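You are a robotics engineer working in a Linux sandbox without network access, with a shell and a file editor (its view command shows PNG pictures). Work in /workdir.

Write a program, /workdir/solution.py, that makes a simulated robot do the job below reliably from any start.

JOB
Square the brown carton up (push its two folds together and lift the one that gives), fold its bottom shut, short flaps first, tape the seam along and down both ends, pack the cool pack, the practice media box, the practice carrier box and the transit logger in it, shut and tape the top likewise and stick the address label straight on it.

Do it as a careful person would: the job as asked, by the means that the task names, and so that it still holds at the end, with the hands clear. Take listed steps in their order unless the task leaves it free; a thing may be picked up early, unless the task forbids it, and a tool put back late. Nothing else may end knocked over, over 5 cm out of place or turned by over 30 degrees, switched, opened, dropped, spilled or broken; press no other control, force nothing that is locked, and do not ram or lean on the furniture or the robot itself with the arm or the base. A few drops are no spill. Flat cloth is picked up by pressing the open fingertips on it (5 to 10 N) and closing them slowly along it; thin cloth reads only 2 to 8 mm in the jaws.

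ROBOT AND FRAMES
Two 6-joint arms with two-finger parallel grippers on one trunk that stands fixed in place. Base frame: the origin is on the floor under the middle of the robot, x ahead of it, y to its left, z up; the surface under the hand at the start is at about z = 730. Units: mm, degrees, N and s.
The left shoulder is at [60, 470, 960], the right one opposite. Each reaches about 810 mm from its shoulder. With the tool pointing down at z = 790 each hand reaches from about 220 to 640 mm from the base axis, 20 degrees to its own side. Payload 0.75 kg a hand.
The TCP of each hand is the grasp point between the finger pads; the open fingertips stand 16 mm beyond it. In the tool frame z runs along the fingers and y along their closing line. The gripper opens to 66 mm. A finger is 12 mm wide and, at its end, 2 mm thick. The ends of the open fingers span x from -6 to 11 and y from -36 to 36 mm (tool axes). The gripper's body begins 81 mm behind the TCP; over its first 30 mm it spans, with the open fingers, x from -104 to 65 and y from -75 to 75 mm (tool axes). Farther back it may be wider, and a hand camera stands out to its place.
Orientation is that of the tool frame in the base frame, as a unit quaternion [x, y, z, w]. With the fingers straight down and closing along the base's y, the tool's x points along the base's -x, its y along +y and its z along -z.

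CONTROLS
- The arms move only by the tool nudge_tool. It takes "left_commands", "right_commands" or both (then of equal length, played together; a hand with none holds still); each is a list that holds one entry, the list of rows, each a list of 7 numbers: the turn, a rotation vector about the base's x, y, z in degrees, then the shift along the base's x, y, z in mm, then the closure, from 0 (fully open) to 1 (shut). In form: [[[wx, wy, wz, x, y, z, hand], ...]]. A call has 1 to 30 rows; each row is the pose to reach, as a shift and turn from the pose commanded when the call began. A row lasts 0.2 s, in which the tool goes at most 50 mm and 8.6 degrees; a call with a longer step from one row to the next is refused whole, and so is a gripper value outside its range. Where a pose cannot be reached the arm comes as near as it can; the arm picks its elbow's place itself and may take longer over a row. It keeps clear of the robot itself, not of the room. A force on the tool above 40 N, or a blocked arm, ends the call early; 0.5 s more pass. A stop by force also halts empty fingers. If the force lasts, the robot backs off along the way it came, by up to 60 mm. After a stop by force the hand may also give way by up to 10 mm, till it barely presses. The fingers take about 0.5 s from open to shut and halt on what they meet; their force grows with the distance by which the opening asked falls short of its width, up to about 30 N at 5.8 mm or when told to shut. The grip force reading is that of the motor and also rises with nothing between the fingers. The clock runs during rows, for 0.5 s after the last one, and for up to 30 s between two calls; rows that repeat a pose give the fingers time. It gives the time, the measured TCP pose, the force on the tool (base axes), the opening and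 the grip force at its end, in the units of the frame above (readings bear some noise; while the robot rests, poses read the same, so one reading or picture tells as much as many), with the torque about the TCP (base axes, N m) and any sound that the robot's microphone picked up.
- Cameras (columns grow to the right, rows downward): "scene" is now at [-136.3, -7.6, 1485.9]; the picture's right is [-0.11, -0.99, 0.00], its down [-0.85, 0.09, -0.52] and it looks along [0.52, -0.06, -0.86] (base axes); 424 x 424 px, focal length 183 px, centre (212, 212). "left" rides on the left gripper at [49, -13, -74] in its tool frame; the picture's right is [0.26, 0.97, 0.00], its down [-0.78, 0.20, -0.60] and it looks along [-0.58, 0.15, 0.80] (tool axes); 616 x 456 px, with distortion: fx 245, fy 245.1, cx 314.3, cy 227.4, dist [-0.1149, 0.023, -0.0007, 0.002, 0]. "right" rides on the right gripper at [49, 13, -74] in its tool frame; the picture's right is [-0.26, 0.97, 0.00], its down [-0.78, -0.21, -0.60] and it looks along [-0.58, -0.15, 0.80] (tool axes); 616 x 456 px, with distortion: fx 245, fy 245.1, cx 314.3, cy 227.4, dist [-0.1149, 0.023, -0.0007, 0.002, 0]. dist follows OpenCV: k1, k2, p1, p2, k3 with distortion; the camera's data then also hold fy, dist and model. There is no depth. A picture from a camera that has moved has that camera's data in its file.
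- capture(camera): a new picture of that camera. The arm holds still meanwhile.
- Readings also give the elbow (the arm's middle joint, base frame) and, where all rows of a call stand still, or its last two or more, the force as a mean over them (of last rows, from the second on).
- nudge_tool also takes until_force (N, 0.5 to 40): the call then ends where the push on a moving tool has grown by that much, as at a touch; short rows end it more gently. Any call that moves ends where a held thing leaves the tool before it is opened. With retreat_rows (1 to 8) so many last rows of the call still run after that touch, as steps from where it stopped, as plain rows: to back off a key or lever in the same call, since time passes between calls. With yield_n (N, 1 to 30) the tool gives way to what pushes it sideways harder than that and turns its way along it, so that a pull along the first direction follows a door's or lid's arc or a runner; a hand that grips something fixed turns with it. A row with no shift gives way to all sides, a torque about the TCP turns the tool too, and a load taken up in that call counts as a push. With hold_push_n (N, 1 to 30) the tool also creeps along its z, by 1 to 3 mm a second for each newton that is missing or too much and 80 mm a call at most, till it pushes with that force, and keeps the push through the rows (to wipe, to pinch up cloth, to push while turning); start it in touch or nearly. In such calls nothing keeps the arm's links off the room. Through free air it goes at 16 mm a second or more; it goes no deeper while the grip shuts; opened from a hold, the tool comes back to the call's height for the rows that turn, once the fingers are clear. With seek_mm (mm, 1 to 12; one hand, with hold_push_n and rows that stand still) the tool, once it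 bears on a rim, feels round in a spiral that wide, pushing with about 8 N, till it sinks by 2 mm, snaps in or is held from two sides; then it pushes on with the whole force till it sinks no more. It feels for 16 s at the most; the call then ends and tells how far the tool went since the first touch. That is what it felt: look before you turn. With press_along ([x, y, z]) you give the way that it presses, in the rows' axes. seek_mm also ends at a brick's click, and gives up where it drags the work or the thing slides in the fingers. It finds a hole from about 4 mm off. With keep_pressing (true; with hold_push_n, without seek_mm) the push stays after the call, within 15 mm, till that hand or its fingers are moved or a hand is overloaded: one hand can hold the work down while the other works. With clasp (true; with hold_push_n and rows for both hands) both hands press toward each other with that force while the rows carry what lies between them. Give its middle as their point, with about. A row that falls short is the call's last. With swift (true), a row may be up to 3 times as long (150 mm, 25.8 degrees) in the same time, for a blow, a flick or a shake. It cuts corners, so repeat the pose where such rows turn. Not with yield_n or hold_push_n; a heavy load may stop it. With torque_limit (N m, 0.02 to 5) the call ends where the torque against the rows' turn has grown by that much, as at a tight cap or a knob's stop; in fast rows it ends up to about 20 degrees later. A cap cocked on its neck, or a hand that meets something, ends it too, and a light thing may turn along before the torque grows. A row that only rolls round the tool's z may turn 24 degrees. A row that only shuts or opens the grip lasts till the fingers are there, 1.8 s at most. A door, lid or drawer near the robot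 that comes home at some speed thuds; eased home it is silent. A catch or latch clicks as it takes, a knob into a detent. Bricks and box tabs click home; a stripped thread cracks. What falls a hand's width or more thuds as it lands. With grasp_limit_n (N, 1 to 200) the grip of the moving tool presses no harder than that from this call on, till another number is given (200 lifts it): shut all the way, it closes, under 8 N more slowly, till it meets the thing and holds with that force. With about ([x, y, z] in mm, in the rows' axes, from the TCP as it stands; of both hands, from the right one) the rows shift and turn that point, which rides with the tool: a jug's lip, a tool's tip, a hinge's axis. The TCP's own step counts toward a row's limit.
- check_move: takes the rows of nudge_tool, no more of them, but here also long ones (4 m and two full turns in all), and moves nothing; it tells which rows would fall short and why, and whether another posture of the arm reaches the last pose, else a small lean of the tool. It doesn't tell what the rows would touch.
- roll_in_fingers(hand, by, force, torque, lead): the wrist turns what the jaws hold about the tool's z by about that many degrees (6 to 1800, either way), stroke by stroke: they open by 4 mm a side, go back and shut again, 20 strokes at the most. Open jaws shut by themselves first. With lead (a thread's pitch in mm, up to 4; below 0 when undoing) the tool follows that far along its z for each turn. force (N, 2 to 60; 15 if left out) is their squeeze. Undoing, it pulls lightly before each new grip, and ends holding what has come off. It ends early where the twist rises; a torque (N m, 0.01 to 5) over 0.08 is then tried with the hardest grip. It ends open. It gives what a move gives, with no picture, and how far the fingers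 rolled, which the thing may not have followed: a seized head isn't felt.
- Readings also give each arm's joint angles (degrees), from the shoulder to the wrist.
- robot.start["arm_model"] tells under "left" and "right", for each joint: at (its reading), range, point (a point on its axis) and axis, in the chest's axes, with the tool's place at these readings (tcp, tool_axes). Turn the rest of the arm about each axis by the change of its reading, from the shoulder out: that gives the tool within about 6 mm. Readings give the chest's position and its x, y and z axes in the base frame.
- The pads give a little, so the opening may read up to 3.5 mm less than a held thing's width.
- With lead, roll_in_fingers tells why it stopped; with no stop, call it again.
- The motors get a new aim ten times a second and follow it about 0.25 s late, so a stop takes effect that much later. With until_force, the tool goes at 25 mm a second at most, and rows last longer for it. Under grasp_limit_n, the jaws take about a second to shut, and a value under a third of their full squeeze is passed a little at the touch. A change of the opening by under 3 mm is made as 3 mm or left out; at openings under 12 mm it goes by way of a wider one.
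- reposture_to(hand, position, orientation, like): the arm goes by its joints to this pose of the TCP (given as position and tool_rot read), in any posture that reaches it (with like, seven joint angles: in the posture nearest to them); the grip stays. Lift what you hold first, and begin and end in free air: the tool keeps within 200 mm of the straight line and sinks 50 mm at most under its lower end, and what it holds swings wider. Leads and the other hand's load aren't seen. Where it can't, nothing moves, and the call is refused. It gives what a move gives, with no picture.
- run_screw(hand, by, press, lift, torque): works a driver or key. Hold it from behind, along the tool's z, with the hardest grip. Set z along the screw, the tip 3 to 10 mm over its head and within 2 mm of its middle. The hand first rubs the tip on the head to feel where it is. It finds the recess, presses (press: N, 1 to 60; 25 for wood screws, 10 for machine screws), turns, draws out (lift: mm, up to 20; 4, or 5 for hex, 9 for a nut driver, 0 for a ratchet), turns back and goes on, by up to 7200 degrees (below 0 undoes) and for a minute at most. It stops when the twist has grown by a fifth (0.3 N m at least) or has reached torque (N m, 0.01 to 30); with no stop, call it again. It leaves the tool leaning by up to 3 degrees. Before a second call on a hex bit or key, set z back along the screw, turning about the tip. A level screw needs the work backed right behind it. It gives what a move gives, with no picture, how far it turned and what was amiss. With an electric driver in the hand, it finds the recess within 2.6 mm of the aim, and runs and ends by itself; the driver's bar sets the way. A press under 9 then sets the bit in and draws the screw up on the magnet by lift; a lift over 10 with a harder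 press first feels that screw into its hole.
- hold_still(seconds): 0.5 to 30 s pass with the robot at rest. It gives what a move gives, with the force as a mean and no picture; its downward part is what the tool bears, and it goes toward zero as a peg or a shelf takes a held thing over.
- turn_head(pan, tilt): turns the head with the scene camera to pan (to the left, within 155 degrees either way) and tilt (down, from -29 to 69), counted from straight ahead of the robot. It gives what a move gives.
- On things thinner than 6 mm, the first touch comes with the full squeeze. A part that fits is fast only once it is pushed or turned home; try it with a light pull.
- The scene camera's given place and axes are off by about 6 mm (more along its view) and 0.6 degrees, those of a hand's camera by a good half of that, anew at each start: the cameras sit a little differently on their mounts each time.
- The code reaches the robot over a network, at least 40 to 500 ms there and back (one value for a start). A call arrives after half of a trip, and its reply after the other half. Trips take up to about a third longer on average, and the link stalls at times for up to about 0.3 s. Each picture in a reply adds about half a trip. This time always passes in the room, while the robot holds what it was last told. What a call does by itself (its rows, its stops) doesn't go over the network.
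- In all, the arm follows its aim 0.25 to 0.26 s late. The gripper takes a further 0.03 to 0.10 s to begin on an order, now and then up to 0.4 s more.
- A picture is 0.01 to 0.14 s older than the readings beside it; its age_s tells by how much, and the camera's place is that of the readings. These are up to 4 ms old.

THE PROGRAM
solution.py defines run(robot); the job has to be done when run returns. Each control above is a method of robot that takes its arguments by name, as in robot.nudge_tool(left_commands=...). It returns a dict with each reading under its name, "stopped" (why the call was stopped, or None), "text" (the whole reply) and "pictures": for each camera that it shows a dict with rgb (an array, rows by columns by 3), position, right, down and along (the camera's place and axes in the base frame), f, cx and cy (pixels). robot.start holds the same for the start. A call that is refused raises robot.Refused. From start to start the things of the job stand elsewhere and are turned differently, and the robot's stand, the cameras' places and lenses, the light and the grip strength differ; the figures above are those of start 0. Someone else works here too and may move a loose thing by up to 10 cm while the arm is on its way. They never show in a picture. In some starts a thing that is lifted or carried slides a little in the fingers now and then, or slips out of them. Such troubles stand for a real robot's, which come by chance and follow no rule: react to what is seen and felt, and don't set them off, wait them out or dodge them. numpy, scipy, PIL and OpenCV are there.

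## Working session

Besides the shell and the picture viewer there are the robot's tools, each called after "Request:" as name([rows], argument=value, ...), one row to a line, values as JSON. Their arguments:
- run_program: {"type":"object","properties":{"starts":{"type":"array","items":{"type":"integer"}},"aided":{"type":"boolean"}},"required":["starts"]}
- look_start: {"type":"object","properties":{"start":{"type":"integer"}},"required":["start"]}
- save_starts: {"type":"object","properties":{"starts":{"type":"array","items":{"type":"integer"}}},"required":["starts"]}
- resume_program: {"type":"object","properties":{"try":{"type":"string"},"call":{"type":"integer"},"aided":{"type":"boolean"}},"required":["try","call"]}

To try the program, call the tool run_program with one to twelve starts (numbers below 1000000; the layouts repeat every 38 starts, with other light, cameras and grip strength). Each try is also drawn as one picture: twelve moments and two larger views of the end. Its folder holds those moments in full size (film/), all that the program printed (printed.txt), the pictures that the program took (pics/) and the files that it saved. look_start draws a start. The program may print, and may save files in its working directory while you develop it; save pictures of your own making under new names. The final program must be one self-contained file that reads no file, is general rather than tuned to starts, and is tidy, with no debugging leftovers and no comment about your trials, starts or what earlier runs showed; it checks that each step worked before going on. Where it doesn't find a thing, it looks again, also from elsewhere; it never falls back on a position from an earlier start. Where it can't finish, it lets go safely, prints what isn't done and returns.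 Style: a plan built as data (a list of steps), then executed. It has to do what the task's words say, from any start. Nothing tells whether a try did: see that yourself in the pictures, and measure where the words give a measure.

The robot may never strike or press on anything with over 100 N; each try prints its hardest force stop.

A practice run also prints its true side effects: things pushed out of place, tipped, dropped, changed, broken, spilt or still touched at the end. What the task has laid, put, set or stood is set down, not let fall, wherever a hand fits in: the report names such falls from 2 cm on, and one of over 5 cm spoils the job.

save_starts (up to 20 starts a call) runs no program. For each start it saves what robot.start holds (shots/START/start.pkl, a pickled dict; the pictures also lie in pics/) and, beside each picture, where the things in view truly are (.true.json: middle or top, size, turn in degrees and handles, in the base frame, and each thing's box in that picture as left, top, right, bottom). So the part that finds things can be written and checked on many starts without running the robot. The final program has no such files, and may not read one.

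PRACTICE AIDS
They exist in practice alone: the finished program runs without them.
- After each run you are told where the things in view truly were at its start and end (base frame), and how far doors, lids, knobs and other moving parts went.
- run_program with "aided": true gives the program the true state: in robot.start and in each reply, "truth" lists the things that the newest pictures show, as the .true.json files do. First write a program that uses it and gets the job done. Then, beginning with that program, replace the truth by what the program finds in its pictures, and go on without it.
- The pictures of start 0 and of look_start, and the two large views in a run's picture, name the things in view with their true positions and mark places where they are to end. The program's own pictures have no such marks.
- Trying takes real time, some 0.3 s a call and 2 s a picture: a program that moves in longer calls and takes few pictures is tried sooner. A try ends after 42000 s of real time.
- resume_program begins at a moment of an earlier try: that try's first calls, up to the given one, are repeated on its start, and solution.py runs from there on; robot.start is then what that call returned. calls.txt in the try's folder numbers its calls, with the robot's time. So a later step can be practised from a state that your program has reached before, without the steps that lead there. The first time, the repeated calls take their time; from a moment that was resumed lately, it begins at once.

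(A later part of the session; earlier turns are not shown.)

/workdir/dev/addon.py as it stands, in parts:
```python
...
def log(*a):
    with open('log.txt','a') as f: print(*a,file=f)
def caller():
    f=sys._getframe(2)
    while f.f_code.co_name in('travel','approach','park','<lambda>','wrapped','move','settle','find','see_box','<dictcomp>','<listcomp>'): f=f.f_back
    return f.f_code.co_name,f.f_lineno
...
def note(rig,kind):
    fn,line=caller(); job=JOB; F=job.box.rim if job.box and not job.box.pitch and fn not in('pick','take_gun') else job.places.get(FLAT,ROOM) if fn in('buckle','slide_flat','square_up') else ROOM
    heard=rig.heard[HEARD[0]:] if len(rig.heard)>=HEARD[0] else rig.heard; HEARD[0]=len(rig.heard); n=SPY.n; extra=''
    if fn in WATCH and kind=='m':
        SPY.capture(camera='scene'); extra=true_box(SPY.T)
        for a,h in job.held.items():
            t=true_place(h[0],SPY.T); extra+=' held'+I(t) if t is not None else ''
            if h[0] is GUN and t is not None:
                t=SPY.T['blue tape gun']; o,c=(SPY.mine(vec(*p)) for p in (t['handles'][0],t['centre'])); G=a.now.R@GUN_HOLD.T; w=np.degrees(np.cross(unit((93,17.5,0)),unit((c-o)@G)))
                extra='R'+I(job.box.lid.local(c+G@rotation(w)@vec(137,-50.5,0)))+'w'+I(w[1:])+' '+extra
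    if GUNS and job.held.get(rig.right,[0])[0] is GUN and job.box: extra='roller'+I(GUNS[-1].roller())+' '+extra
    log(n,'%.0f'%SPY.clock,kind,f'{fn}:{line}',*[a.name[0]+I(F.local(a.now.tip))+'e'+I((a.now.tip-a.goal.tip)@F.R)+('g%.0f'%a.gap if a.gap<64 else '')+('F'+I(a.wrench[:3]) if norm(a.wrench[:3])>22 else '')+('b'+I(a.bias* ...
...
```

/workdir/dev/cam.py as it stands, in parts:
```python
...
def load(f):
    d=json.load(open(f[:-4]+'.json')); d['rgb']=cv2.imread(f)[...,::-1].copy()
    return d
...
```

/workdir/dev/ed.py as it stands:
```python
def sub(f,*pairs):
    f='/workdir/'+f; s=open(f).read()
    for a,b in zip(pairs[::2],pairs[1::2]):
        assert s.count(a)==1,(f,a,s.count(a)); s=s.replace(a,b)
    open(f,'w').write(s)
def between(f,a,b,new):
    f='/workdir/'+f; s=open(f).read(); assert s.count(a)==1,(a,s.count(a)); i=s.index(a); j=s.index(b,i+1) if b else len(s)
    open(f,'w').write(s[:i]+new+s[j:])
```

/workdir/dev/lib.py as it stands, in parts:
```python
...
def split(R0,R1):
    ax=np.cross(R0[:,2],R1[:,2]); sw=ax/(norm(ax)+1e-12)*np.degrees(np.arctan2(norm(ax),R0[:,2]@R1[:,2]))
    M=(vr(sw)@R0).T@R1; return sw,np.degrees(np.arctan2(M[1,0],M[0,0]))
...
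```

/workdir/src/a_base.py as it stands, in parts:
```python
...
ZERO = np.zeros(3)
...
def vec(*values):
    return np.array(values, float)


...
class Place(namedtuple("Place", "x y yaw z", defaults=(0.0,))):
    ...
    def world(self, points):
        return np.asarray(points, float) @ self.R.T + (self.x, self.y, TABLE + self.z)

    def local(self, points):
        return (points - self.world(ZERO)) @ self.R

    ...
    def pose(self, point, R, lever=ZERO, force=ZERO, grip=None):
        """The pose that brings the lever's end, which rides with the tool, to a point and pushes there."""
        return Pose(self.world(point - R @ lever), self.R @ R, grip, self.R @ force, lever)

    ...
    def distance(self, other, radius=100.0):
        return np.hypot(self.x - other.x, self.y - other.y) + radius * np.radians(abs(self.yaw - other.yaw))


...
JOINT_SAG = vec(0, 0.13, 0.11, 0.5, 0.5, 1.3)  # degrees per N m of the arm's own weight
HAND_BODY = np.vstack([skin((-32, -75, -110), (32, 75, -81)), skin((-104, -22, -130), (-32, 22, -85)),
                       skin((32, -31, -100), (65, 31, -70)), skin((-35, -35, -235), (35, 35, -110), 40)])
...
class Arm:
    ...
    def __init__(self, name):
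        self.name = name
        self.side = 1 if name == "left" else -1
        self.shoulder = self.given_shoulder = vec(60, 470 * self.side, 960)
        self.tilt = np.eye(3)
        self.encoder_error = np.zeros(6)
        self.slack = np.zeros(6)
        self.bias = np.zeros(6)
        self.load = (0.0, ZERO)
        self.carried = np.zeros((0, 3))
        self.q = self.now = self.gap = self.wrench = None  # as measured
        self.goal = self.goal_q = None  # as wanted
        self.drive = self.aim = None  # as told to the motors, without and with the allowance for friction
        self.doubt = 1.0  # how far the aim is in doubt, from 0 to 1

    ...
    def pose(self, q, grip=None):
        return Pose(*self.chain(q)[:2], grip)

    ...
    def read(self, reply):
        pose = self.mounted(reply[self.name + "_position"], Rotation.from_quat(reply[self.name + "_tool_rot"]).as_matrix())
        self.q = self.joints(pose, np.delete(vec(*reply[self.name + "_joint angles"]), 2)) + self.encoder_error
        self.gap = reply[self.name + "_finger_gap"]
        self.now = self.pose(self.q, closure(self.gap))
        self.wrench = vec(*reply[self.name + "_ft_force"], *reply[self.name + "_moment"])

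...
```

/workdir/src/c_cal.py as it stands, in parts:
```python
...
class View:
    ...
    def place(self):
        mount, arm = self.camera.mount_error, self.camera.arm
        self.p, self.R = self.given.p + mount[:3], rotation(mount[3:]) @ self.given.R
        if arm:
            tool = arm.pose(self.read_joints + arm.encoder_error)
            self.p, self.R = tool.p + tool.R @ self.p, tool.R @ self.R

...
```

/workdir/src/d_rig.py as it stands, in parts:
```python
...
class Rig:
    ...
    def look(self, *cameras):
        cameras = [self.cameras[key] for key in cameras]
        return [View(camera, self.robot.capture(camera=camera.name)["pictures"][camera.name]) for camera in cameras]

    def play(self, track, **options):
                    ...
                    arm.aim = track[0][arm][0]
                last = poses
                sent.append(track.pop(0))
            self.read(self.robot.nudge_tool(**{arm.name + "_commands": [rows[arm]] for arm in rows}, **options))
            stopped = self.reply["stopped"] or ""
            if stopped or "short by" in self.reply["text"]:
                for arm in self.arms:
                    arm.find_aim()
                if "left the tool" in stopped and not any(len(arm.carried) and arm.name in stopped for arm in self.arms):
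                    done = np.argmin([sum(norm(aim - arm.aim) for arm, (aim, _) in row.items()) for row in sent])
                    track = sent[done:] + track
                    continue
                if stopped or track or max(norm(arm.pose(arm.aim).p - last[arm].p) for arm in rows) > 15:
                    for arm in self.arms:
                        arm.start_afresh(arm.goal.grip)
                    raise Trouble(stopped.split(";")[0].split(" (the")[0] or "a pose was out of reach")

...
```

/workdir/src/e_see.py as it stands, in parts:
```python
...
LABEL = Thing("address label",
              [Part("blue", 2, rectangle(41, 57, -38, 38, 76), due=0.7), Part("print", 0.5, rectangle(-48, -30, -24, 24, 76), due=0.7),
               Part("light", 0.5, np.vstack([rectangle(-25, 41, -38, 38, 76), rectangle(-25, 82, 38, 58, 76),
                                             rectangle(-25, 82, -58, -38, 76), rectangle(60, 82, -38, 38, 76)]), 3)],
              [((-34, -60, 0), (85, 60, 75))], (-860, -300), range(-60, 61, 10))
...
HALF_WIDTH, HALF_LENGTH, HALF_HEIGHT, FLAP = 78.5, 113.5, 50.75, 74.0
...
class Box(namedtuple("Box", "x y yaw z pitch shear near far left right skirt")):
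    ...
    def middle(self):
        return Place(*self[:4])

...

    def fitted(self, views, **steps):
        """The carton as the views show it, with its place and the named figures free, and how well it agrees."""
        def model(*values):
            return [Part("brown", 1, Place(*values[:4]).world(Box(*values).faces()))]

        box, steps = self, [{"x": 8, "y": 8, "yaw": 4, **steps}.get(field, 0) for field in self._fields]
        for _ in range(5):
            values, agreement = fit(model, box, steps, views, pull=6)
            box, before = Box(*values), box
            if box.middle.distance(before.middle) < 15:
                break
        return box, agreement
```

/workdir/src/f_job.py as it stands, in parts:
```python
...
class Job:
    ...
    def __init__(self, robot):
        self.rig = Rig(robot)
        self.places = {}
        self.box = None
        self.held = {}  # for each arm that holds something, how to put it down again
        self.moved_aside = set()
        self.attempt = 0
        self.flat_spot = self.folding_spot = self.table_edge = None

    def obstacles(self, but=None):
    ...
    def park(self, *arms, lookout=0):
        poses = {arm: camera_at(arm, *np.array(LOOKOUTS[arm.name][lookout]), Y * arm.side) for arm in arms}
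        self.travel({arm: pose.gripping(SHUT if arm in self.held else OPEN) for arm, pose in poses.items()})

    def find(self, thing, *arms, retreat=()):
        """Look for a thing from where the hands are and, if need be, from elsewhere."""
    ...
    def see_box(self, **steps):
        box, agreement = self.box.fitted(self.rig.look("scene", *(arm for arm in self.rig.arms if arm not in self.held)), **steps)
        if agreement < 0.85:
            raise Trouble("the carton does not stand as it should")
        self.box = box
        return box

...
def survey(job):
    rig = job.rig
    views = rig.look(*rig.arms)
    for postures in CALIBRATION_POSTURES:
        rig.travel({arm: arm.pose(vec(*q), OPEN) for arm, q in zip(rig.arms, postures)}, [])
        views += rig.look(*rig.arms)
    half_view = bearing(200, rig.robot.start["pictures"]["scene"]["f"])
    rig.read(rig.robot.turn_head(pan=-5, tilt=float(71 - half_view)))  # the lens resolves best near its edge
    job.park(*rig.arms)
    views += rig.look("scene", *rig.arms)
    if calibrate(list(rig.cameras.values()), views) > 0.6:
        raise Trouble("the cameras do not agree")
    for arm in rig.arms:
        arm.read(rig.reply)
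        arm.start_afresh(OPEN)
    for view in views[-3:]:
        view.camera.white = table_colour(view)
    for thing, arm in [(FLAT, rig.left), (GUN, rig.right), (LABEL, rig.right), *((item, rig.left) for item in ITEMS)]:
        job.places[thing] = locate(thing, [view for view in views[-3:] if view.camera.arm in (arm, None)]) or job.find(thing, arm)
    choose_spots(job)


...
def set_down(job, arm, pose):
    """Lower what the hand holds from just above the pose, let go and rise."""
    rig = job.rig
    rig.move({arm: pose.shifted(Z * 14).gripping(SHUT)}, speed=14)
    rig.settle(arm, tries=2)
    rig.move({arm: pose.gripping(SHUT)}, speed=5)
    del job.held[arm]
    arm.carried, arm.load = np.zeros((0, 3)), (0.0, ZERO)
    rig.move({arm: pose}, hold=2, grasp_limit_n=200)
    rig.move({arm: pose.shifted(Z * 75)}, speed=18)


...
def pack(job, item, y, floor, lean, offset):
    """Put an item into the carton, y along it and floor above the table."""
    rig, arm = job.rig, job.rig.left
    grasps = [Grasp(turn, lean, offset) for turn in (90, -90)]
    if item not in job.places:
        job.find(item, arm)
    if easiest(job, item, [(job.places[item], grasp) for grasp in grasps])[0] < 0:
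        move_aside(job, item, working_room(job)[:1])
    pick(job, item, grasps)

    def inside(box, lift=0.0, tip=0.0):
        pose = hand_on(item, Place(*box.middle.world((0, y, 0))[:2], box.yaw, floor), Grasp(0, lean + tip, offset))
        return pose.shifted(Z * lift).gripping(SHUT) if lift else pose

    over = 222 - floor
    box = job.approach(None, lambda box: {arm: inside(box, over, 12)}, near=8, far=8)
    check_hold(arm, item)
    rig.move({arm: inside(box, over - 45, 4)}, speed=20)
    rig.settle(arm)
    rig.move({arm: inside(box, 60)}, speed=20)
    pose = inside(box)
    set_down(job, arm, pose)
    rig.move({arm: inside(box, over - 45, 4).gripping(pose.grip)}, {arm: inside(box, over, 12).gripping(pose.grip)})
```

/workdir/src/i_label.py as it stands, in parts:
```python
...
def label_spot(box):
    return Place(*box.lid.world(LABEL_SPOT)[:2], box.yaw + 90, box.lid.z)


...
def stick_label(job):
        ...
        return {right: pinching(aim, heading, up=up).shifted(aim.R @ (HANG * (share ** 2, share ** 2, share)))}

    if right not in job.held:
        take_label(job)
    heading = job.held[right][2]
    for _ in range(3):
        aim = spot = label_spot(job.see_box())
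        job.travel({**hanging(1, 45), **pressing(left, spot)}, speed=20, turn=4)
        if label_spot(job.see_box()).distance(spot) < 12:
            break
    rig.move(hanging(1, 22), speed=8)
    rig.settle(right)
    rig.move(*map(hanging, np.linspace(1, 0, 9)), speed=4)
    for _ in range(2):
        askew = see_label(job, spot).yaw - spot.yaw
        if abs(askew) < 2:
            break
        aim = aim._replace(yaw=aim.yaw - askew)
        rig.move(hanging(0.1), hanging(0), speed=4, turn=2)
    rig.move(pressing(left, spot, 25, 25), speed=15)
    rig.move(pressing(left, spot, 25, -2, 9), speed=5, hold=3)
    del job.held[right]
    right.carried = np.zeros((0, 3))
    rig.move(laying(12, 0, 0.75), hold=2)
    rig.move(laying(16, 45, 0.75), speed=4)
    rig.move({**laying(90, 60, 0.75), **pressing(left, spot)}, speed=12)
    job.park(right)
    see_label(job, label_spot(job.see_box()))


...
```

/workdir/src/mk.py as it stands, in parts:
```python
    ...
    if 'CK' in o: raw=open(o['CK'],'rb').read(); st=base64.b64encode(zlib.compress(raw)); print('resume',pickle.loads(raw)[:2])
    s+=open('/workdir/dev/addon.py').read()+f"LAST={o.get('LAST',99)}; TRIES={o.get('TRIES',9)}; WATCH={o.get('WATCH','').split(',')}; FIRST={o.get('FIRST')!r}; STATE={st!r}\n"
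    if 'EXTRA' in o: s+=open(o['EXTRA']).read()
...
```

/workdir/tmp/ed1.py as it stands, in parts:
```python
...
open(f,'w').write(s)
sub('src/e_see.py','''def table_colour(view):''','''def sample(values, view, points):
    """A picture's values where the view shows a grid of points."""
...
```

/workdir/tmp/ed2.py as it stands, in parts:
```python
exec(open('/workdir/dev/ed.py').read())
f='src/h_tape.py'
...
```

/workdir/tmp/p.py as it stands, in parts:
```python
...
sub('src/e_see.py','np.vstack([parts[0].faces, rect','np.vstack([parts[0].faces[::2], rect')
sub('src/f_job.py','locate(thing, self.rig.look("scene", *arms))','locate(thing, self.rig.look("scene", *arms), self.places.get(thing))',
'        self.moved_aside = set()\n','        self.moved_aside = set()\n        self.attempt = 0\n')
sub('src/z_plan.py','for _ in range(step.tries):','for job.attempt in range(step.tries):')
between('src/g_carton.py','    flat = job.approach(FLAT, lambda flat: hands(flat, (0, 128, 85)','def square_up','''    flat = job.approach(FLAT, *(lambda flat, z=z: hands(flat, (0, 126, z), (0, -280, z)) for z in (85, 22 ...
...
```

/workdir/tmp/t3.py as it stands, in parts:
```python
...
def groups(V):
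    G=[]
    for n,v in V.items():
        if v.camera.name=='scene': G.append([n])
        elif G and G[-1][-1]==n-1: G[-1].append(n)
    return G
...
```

View /workdir/runs/096_start1/film.png

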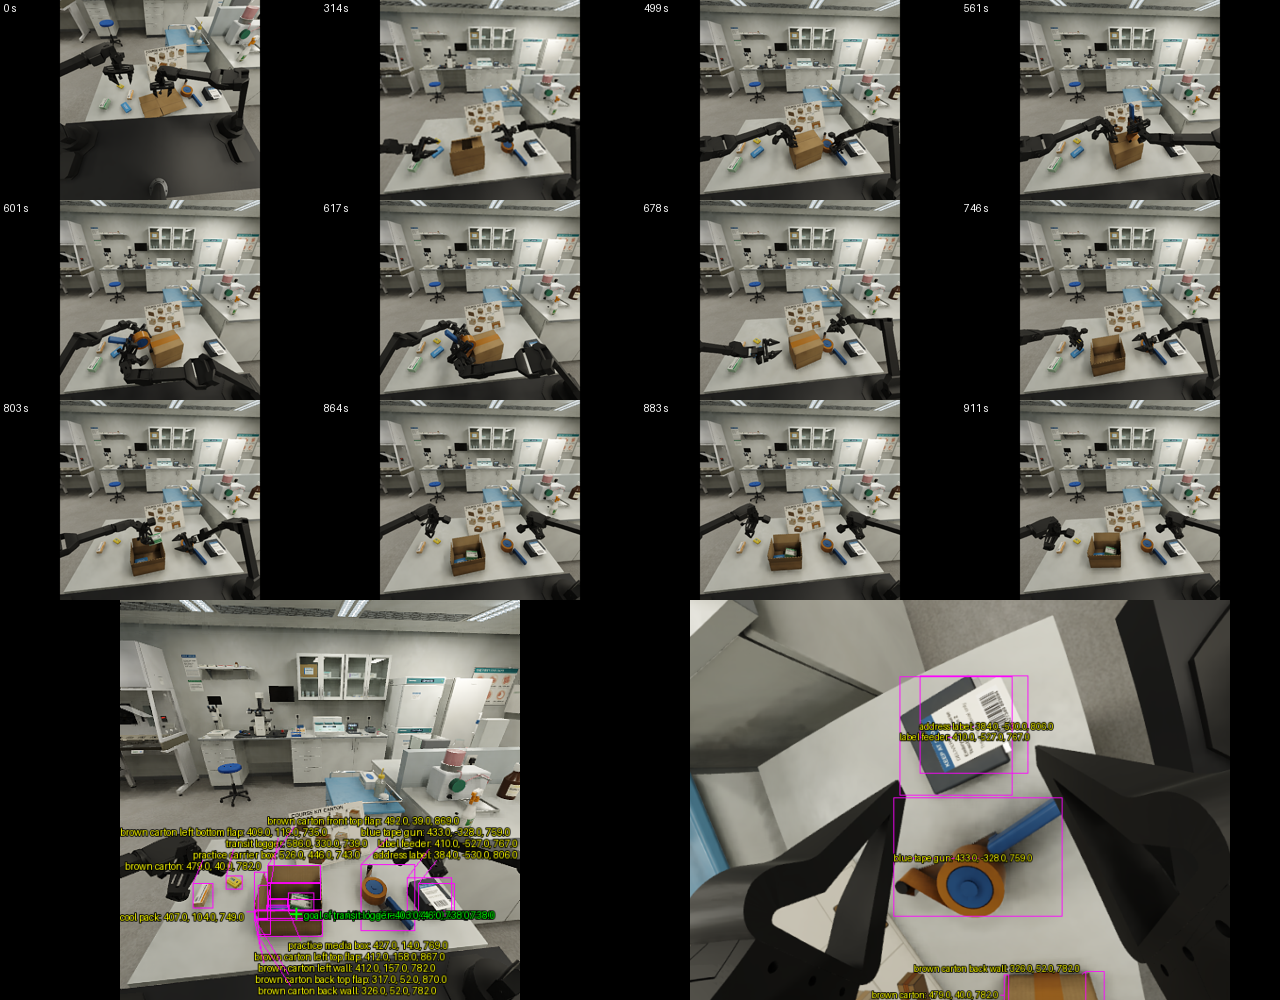

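```bash
cd /workdir && for s in 1 2 6; do echo S$s; grep -E "pick:1024|pack:11|set_down:1045" runs/096_start$s/log.txt | awk '{print $4, $5,$6,$7,$8,$9}' | sed 's/b\[.*//; s/pick:1024/\nP/; s/pack:11//; s/set_down:1045/D/' | tr '\n' ' ' | sed 's/ P /\nP /g'; echo; done | cut -c1-260; python3 - <<'E'
import json,glob
for s in (0,1,2):
    T={}
    for f in sorted(glob.glob(f'/workdir/shots/{s}/pics/*.true.json')):
        for t in json.load(open(f))['things']: T.setdefault(t['name'],t)
    print({n:t.get('size') for n,t in T.items() if 'carton' not in n or 'inside' in n})
print([ (k,v) for k,v in json.load(open(f)).items() if k!='things'])
E
```

```text
S1

P l[462 214 9]e[-2 2 -1]g39 D l[468 208 25]e[4 -4 15]g0F[-8 
P l[468 236 11]e[1 -2 1]g39 D l[530 441 11]e[0 1 1]g39 
P l[331 239 8]e[0 0 0]g54 D l[470 289 9]e[0 -1 1]g54 D l[8 107 79]e[1 1 0] D l[62 92 48]e[2 0 -4]g0 
P l[480 279 8]e[0 0 0]g54 07 l[-2 30 129]e[-2 -2 2]g54 09 l[1 35 83]e[1 0 1]g54 10 l[1 35 83]e[1 0 1]g54 11 l[1 36 -29]e[1 0 0]g54 D l[1 36 -87]e[1 0 2]g54 14 l[1 32 127]e[1 -1 -1] 
P l[384 419 17]e[0 0 -1]g57 07 l[-1 -53 142]e[-1 -3 4]g57 D l[61 380 -86]e[-2 0 -1]g1 
S2

P l[467 142 10]e[1 -2 0]g39 D l[430 351 10]e[0 1 0]g39 
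P l[313 235 8]e[1 1 0]g54 D l[552 319 8]e[2 -1 0]g54 
P l[576 162 6]e[1 -1 -1]g42 D l[451 245 7]e[1 0 1]g42 D l[60 91 52]e[0 -1 0]g0 
P l[538 309 6]e[-4 0 -2]g54 07 l[-2 31 132]e[-2 -2 5]g54 09 l[0 35 82]e[0 0 1]g54 10 l[0 35 82]e[0 0 1]g54 11 l[0 36 -28]e[0 0 0]g54 D l[0 35 -87]e[0 -1 1]g54 14 l[1 32 125]e[1 -1 -2] 
P l[296 383 18]e[-1 2 0]g57 07 l[0 -51 143]e[0 -2 5]g57 09 l[1 -48 96]e[1 0 4]g57 10 l[-1 -48 91]e[-1 0 -1]g57 11 l[1 -45 -21]e[1 1 -2]g57 D l[0 -49 -74]e[0 -2 4]g56 14 l[1 -50 132]e[1 0 -5] 
P l[439 360 9]e[0 -1 -1]g39 07 l[-2 32 133]e[-2 0 4]g39 09 l[0 34 88]e[0 0 4]g39 10 l[-1 36 79]e[-1 1 -5]g39 11 l[1 38 -3]e[1 2 0]g39 D l[-1 37 -62]e[-1 1 0]g39 14 l[-1 32 123]e[-1 0 -6]g54 
P l[451 251 6]e[-1 0 -1]g39 07 l[0 -49 130]e[0 0 2]g39 09 l[1 -48 84]e[1 0 3]g39 10 l[0 -48 82]e[0 0 0]g39 11 l[0 -46 7]e[0 1 -2]g39 D l[1 -48 -50]e[1 -1 1]g39 14 l[1 -50 122]e[1 0 -6]g54 D l[58 93 48]e[-2 1 -4]g0 
S6

P l[293 331 15]e[0 1 -1]g53 D l[390 350 16]e[0 0 0]g53 
P l[464 159 9]e[0 -1 -1]g39 D l[569 245 10]e[-1 0 0]g39 
P l[338 165 6]e[0 1 -2]g54 D l[451 246 8]e[1 1 0]g54 D l[58 91 49]e[-2 -1 -3]g0 
P l[449 263 6]e[-1 2 -2]g54 07 l[-1 31 132]e[-1 -2 5]g54 09 l[0 35 84]e[0 1 2]g54 10 l[1 34 82]e[1 -1 0]g54 11 l[-1 37 -31]e[-1 1 -2]g54 D l[-1 36 -90]e[-1 0 -1]g54 14 l[1 32 122]e[1 -1 -5] 
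P l[401 348 19]e[0 -1 1]g57 07 l[-1 -51 144]e[-1 -2 6]g55 09 l[1 -47 95]e[1 0 3]g55 10 l[-1 -48 91]e[-1 0 -1]g55 11 l[-1 -47 -19]e[-1 0 0]g55 D l[1 -49 -72]e[1 -3 7]g55 14 l[1 -50 137]e[1 0 -1] 
P l[563 232 11]e[3 -3 1]g39 07 l[-2 31 129]e[-2 -2 0]g39 09 l[2 33 87]e[2 -1 4]g39 10 l[-2 34 84]e[-2 -1 1]g39 11 l[0 36 -2]e[0 0 0]g39 D l[0 36 -61]e[0 0 2]g39 14 l[1 32 124]e[1 -1 -5]g54 
P l[528 333 8]e[3 1 1]g42 D l[218 311 -82]e[7 -4 13]g0 
P l[511 318 8]e[-1 -2 0]g42 07 l[-1 -48 130]e[-1 1 2]g42 09 l[0 -46 84]e[0 2 2]g42 10 l[-1 -48 81]e[-1 0 0]g42 11 l[-1 -47 9]e[-1 0 -1]g42 D l[0 -48 -47]e[0 -1 3]g41 14 l[2 -49 122]e[2 0 -6]g54 D l[57 92 45]e[-3 0 -6]g0 D l[60 92 47]e[0 0 -5]g0 
{'cool pack': [100.0, 54.0, 24.0], 'brown carton inside': [208.0, 138.0], 'practice media box': [90.0, 54.0, 38.0], 'practice carrier box': [100.0, 40.0, 26.0], 'transit logger': [68.0, 40.0, 18.0], 'address label': [76.0, 114.0, 0.0]}
{'cool pack': [100.0, 54.0, 24.0], 'brown carton inside': [208.0, 138.0], 'practice media box': [90.0, 54.0, 38.0], 'practice carrier box': [100.0, 40.0, 26.0], 'transit logger': [68.0, 40.0, 18.0], 'address label': [76.0, 114.0, 0.0], 'blue tape gun': [307.0, 125.0, 58.0]}
{'cool pack': [100.0, 54.0, 24.0], 'brown carton inside': [208.0, 138.0], 'practice media box': [90.0, 54.0, 38.0], 'practice carrier box': [100.0, 40.0, 26.0], 'transit logger': [68.0, 40.0, 18.0], 'address label': [76.0, 114.0, 0.0], 'blue tape gun': [307.0, 125.0, 58.0]}
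[('time_s', 0.0)]
```

```bash
cd /workdir && for s in 0 1 2 3 4 5 6 9 11; do echo -n "$s: "; grep -B1 "^== 2" runs/096_start$s/log.txt | head -1 | cut -c1-100; done; python3 - <<'E'
import re,glob
for f in sorted(glob.glob('/workdir/runs/09[56]_start*/log.txt')):
    last={}; step=0
    for l in open(f):
        if l.startswith('=='): step=l.split()[1]
        if l[0].isdigit():
            cur=l.split()[1:4]
            if 'set_down' in l or 'let_go' in l or 'slide_flat' in l and ' m ' in l: last={}
        m=re.match(r'  find (.*) \[.*\] T\[(\S+) (\S+) (\S+)',l)
        if m:
            p=[int(x) for x in m.groups()[1:]]; o=last.get(m.group(1))
            if o and abs(o[0]-p[0])+abs(o[1]-p[1])>15: print(f[14:25],step,cur,m.group(1),o,p)
            last[m.group(1)]=p
E
grep -A40 "the tape has gaps" runs/096_start5/log.txt | grep -E "box|!!|STOP|find" | cut -c1-120 | head
```

```text
0:   box [382 61 -4 78] s-15 [0 0 0 0] 0.98 T[385 64 -4 77] p-0 r0 s-13 
1:   box [381 67 -2 78] s-14 [0 0 0 0] 0.98 T[384 69 -3 77] p-0 r-0 s-12 
2:   box [385 -20 -5 78] s-13 [0 0 0 0] 0.98 T[387 -19 -5 77] p0 r-0 s-13 
3:   box [380 7 -2 78] s-15 [0 0 0 0] 0.98 T[381 9 -3 77] p0 r-0 s-12 
4:   box [386 -18 -2 78] s-12 [0 0 0 0] 0.99 T[390 -18 -2 78] p0 r-0 s-11 
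5:   box [382 68 -7 78] s-14 [0 0 0 0] 0.99 T[385 71 -7 78] p0 r0 s-11 
6:   box [376 32 -3 78] s-15 [0 0 0 0] 0.98 T[379 33 -3 76] p-0 r0 s-14 
9:   box [382 40 -3 78] s-12 [0 0 0 0] 0.98 T[384 42 -5 78] p-0 r0 s-11 
11:   box [385 68 -4 78] s-12 [0 0 0 0] 0.98 T[387 67 -4 77] p0 r0 s-12 
096_start1/ 10 ['883', 't', 'pick:1022'] practice media box [391, 3, -88] [409, 9, -96]
096_start11 1 ['82', 'm', 'pick:1022'] practice carrier box [330, 277, -9] [405, 296, -9]
096_start3/ 1 ['52', 'm', 'pick:1022'] practice carrier box [553, 251, -109] [571, 318, -108]
096_start6/ 1 ['48', 'm', 'pick:1022'] practice media box [368, 318, -1] [293, 330, -3]
096_start9/ 1 ['56', 'm', 'pick:1022'] practice carrier box [437, 212, -57] [450, 266, -57]
!! the tape has gaps
318 607 t slide_box:1273 l[2 169 46]e[0 -1 -1] r[-67 -118 37]e[-2 0 0]  
  box [468 -122 47 126] s-1 [45 54 72 90] 0.96 T[473 -131 48 126] p90 r-0 s2 bb52 fb44 lb88 rb88
322 610 t slide_box:1273 l[3 169 48]e[1 -1 0] r[-66 -118 38]e[-1 1 1]  
  box [468 -122 45 126] s-1 [45 54 72 90] 0.96 T[473 -131 48 126] p90 r-0 s2 bb52 fb44 lb88 rb88
326 614 t slide_box:1273 l[2 170 47]e[0 0 0] r[-58 -126 31]e[1 1 -8]  
  box [468 -123 45 126] s-1 [45 54 72 90] 0.96 T[473 -131 48 126] p90 r-0 s2 bb52 fb44 lb88 rb88
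330 618 t slide_box:1273 l[2 170 47]e[0 0 0] r[-58 -127 38]e[1 -1 0]  
  box [468 -122 45 126] s-1 [45 54 72 90] 0.96 T[473 -131 48 126] p90 r-0 s2 bb52 fb44 lb88 rb88
334 621 t slide_box:1273 l[2 169 47]e[0 -1 0] r[-56 -128 39]e[1 0 0]  
```

```bash
cd /workdir && cat > tmp/ed3.py <<'E'
exec(open('/workdir/dev/ed.py').read())
sub('src/a_base.py','''        self.load = (0.0, ZERO)
        self.carried = np.zeros((0, 3))
''','''        self.load, self.carried = NO_LOAD  # weight and where it acts, and points on the carried thing, in tool axes
''','''HAND_BODY = ''','''NO_LOAD = (0.0, ZERO), np.zeros((0, 3))
HAND_BODY = ''')
sub('src/d_rig.py','''                if "left the tool" in stopped and not any(len(arm.carried) and arm.name in stopped for arm in self.arms):
''','''                losers = [arm for arm in self.arms if len(arm.carried) and f"{arm.name} hand): the held thing left" in stopped]
                for arm in losers:
                    arm.load, arm.carried = NO_LOAD
                if "the held thing left" in stopped and not losers:
''')
sub('src/f_job.py','''    arm.carried, arm.load = np.zeros((0, 3)), (0.0, ZERO)
''','''    arm.load, arm.carried = NO_LOAD
''','''    if item not in job.places:
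        job.find(item, arm)
''','''    if job.attempt and (job.box.holds(job.places[item], 22) or job.box.holds(job.find(item, arm))):
        del job.places[item]
        job.heap = 14
        return
    floor += job.heap
''','''        self.attempt = 0
''','''        self.attempt = 0
        self.heap = 0  # how much higher than planned things may lie in the carton
''')
sub('src/e_see.py','''    def fitted(self, views, **steps):''','''    def holds(self, place, margin=0.0):
        x, y, _ = abs(self.middle.local(place.world(ZERO)))
        return x < HALF_WIDTH - margin and y < HALF_LENGTH - margin

    def fitted(self, views, **steps):''')
sub('src/i_label.py','''    right.carried = np.zeros((0, 3))
''','''    right.load, right.carried = NO_LOAD
''','''        if label_spot(job.see_box()).distance(spot) < 12:
            break
''','''        if label_spot(job.box.fitted(rig.look("scene", left))[0]).distance(spot) < 40:
            break
        job.park(left, right)
''')
sub('src/z_plan.py','''    for arm in rig.arms:
        if arm in job.held and job.held[arm][0] is not LABEL and arm.gap < 8:
            thing, job.places[thing], _ = job.held.pop(arm)
            arm.carried, arm.load = np.zeros((0, 3)), (0.0, ZERO)
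''','''    for arm, (thing, place, pose) in list(job.held.items()):
        if not len(arm.carried) or thing is not LABEL and arm.gap < 8:
            x, y, _ = ZERO if thing is LABEL else arm.now.p - pose.p
            job.places[thing] = place._replace(x=place.x + x, y=place.y + y)
            arm.load, arm.carried = NO_LOAD
            del job.held[arm]
''')
sub('dev/addon.py',"vec(137,-50.5,0)","vec(141,-50.5,0)","'see_box','<dictcomp>'","'see_box','lay','<dictcomp>'")
E
python3 tmp/ed3.py; grep -h "STOP" runs/09[56]*/log.txt | cut -d' ' -f5- | sed 's/row [0-9]*/row N/' | cut -c1-110 | sort | uniq -c | sort -rn | head; SLIP=3 python3 dev/dry.py "[5,10,12,13,15]"; python3 src/mk.py dev TRIES=3 WATCH=up_the_end,land,roll,down_the_end
```

```text
      3 stopped in row N (left hand): the held thing left the tool; the commanded pose is now the measured one
      1 stopped in row N (right hand): the held thing left the tool; the commanded pose is now the measured one
      1 stopped in row N (right hand): the force on the tool passed its limit at 40 N (the readings are from after the
      1 stopped in row N (right hand): the arm was blocked (hand on something outside); the commanded pose is now the 
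      1 stopped in row N (left hand): the force on the tool passed its limit at 48 N (the readings are from after the 
5 916; 10 907; 12 911; 13 933; 15 933; 
take_gun:155 r level 5:-74 13:-74 15:-73 n3
put_back:163 r level 5:-74 13:-74 15:-73 n3
turn_over:181 r tape 5:2 10:2 12:2 13:2 n5
turn_over:184 r tape 5:2 10:2 12:2 13:2 n5
spread_flaps:229 l box 5:7 10:7 12:7 13:7 n5
spread_flaps:229 r box 5:7 10:7 12:7 13:7 n5
pick:156 l media 5:1 12:1 13:1 n3
set_down:179 l box 5:4 10:4 12:4 13:4 n5
set_down:182 l box 5:4 10:4 12:4 13:4 n5
slide_box:163 r tape 5:2 10:2 12:2 13:2 n5
slide_box:164 r tape 5:2 10:2 12:2 13:2 n5
take_label:55 r address 5:2 10:2 12:3 13:3 n5
buckle:59 r tape 13:3 n1
buckle:63 r tape 13:3 n1
stand_up:143 r tape 13:3 n1
pick:156 l transit 15:3 n1
```

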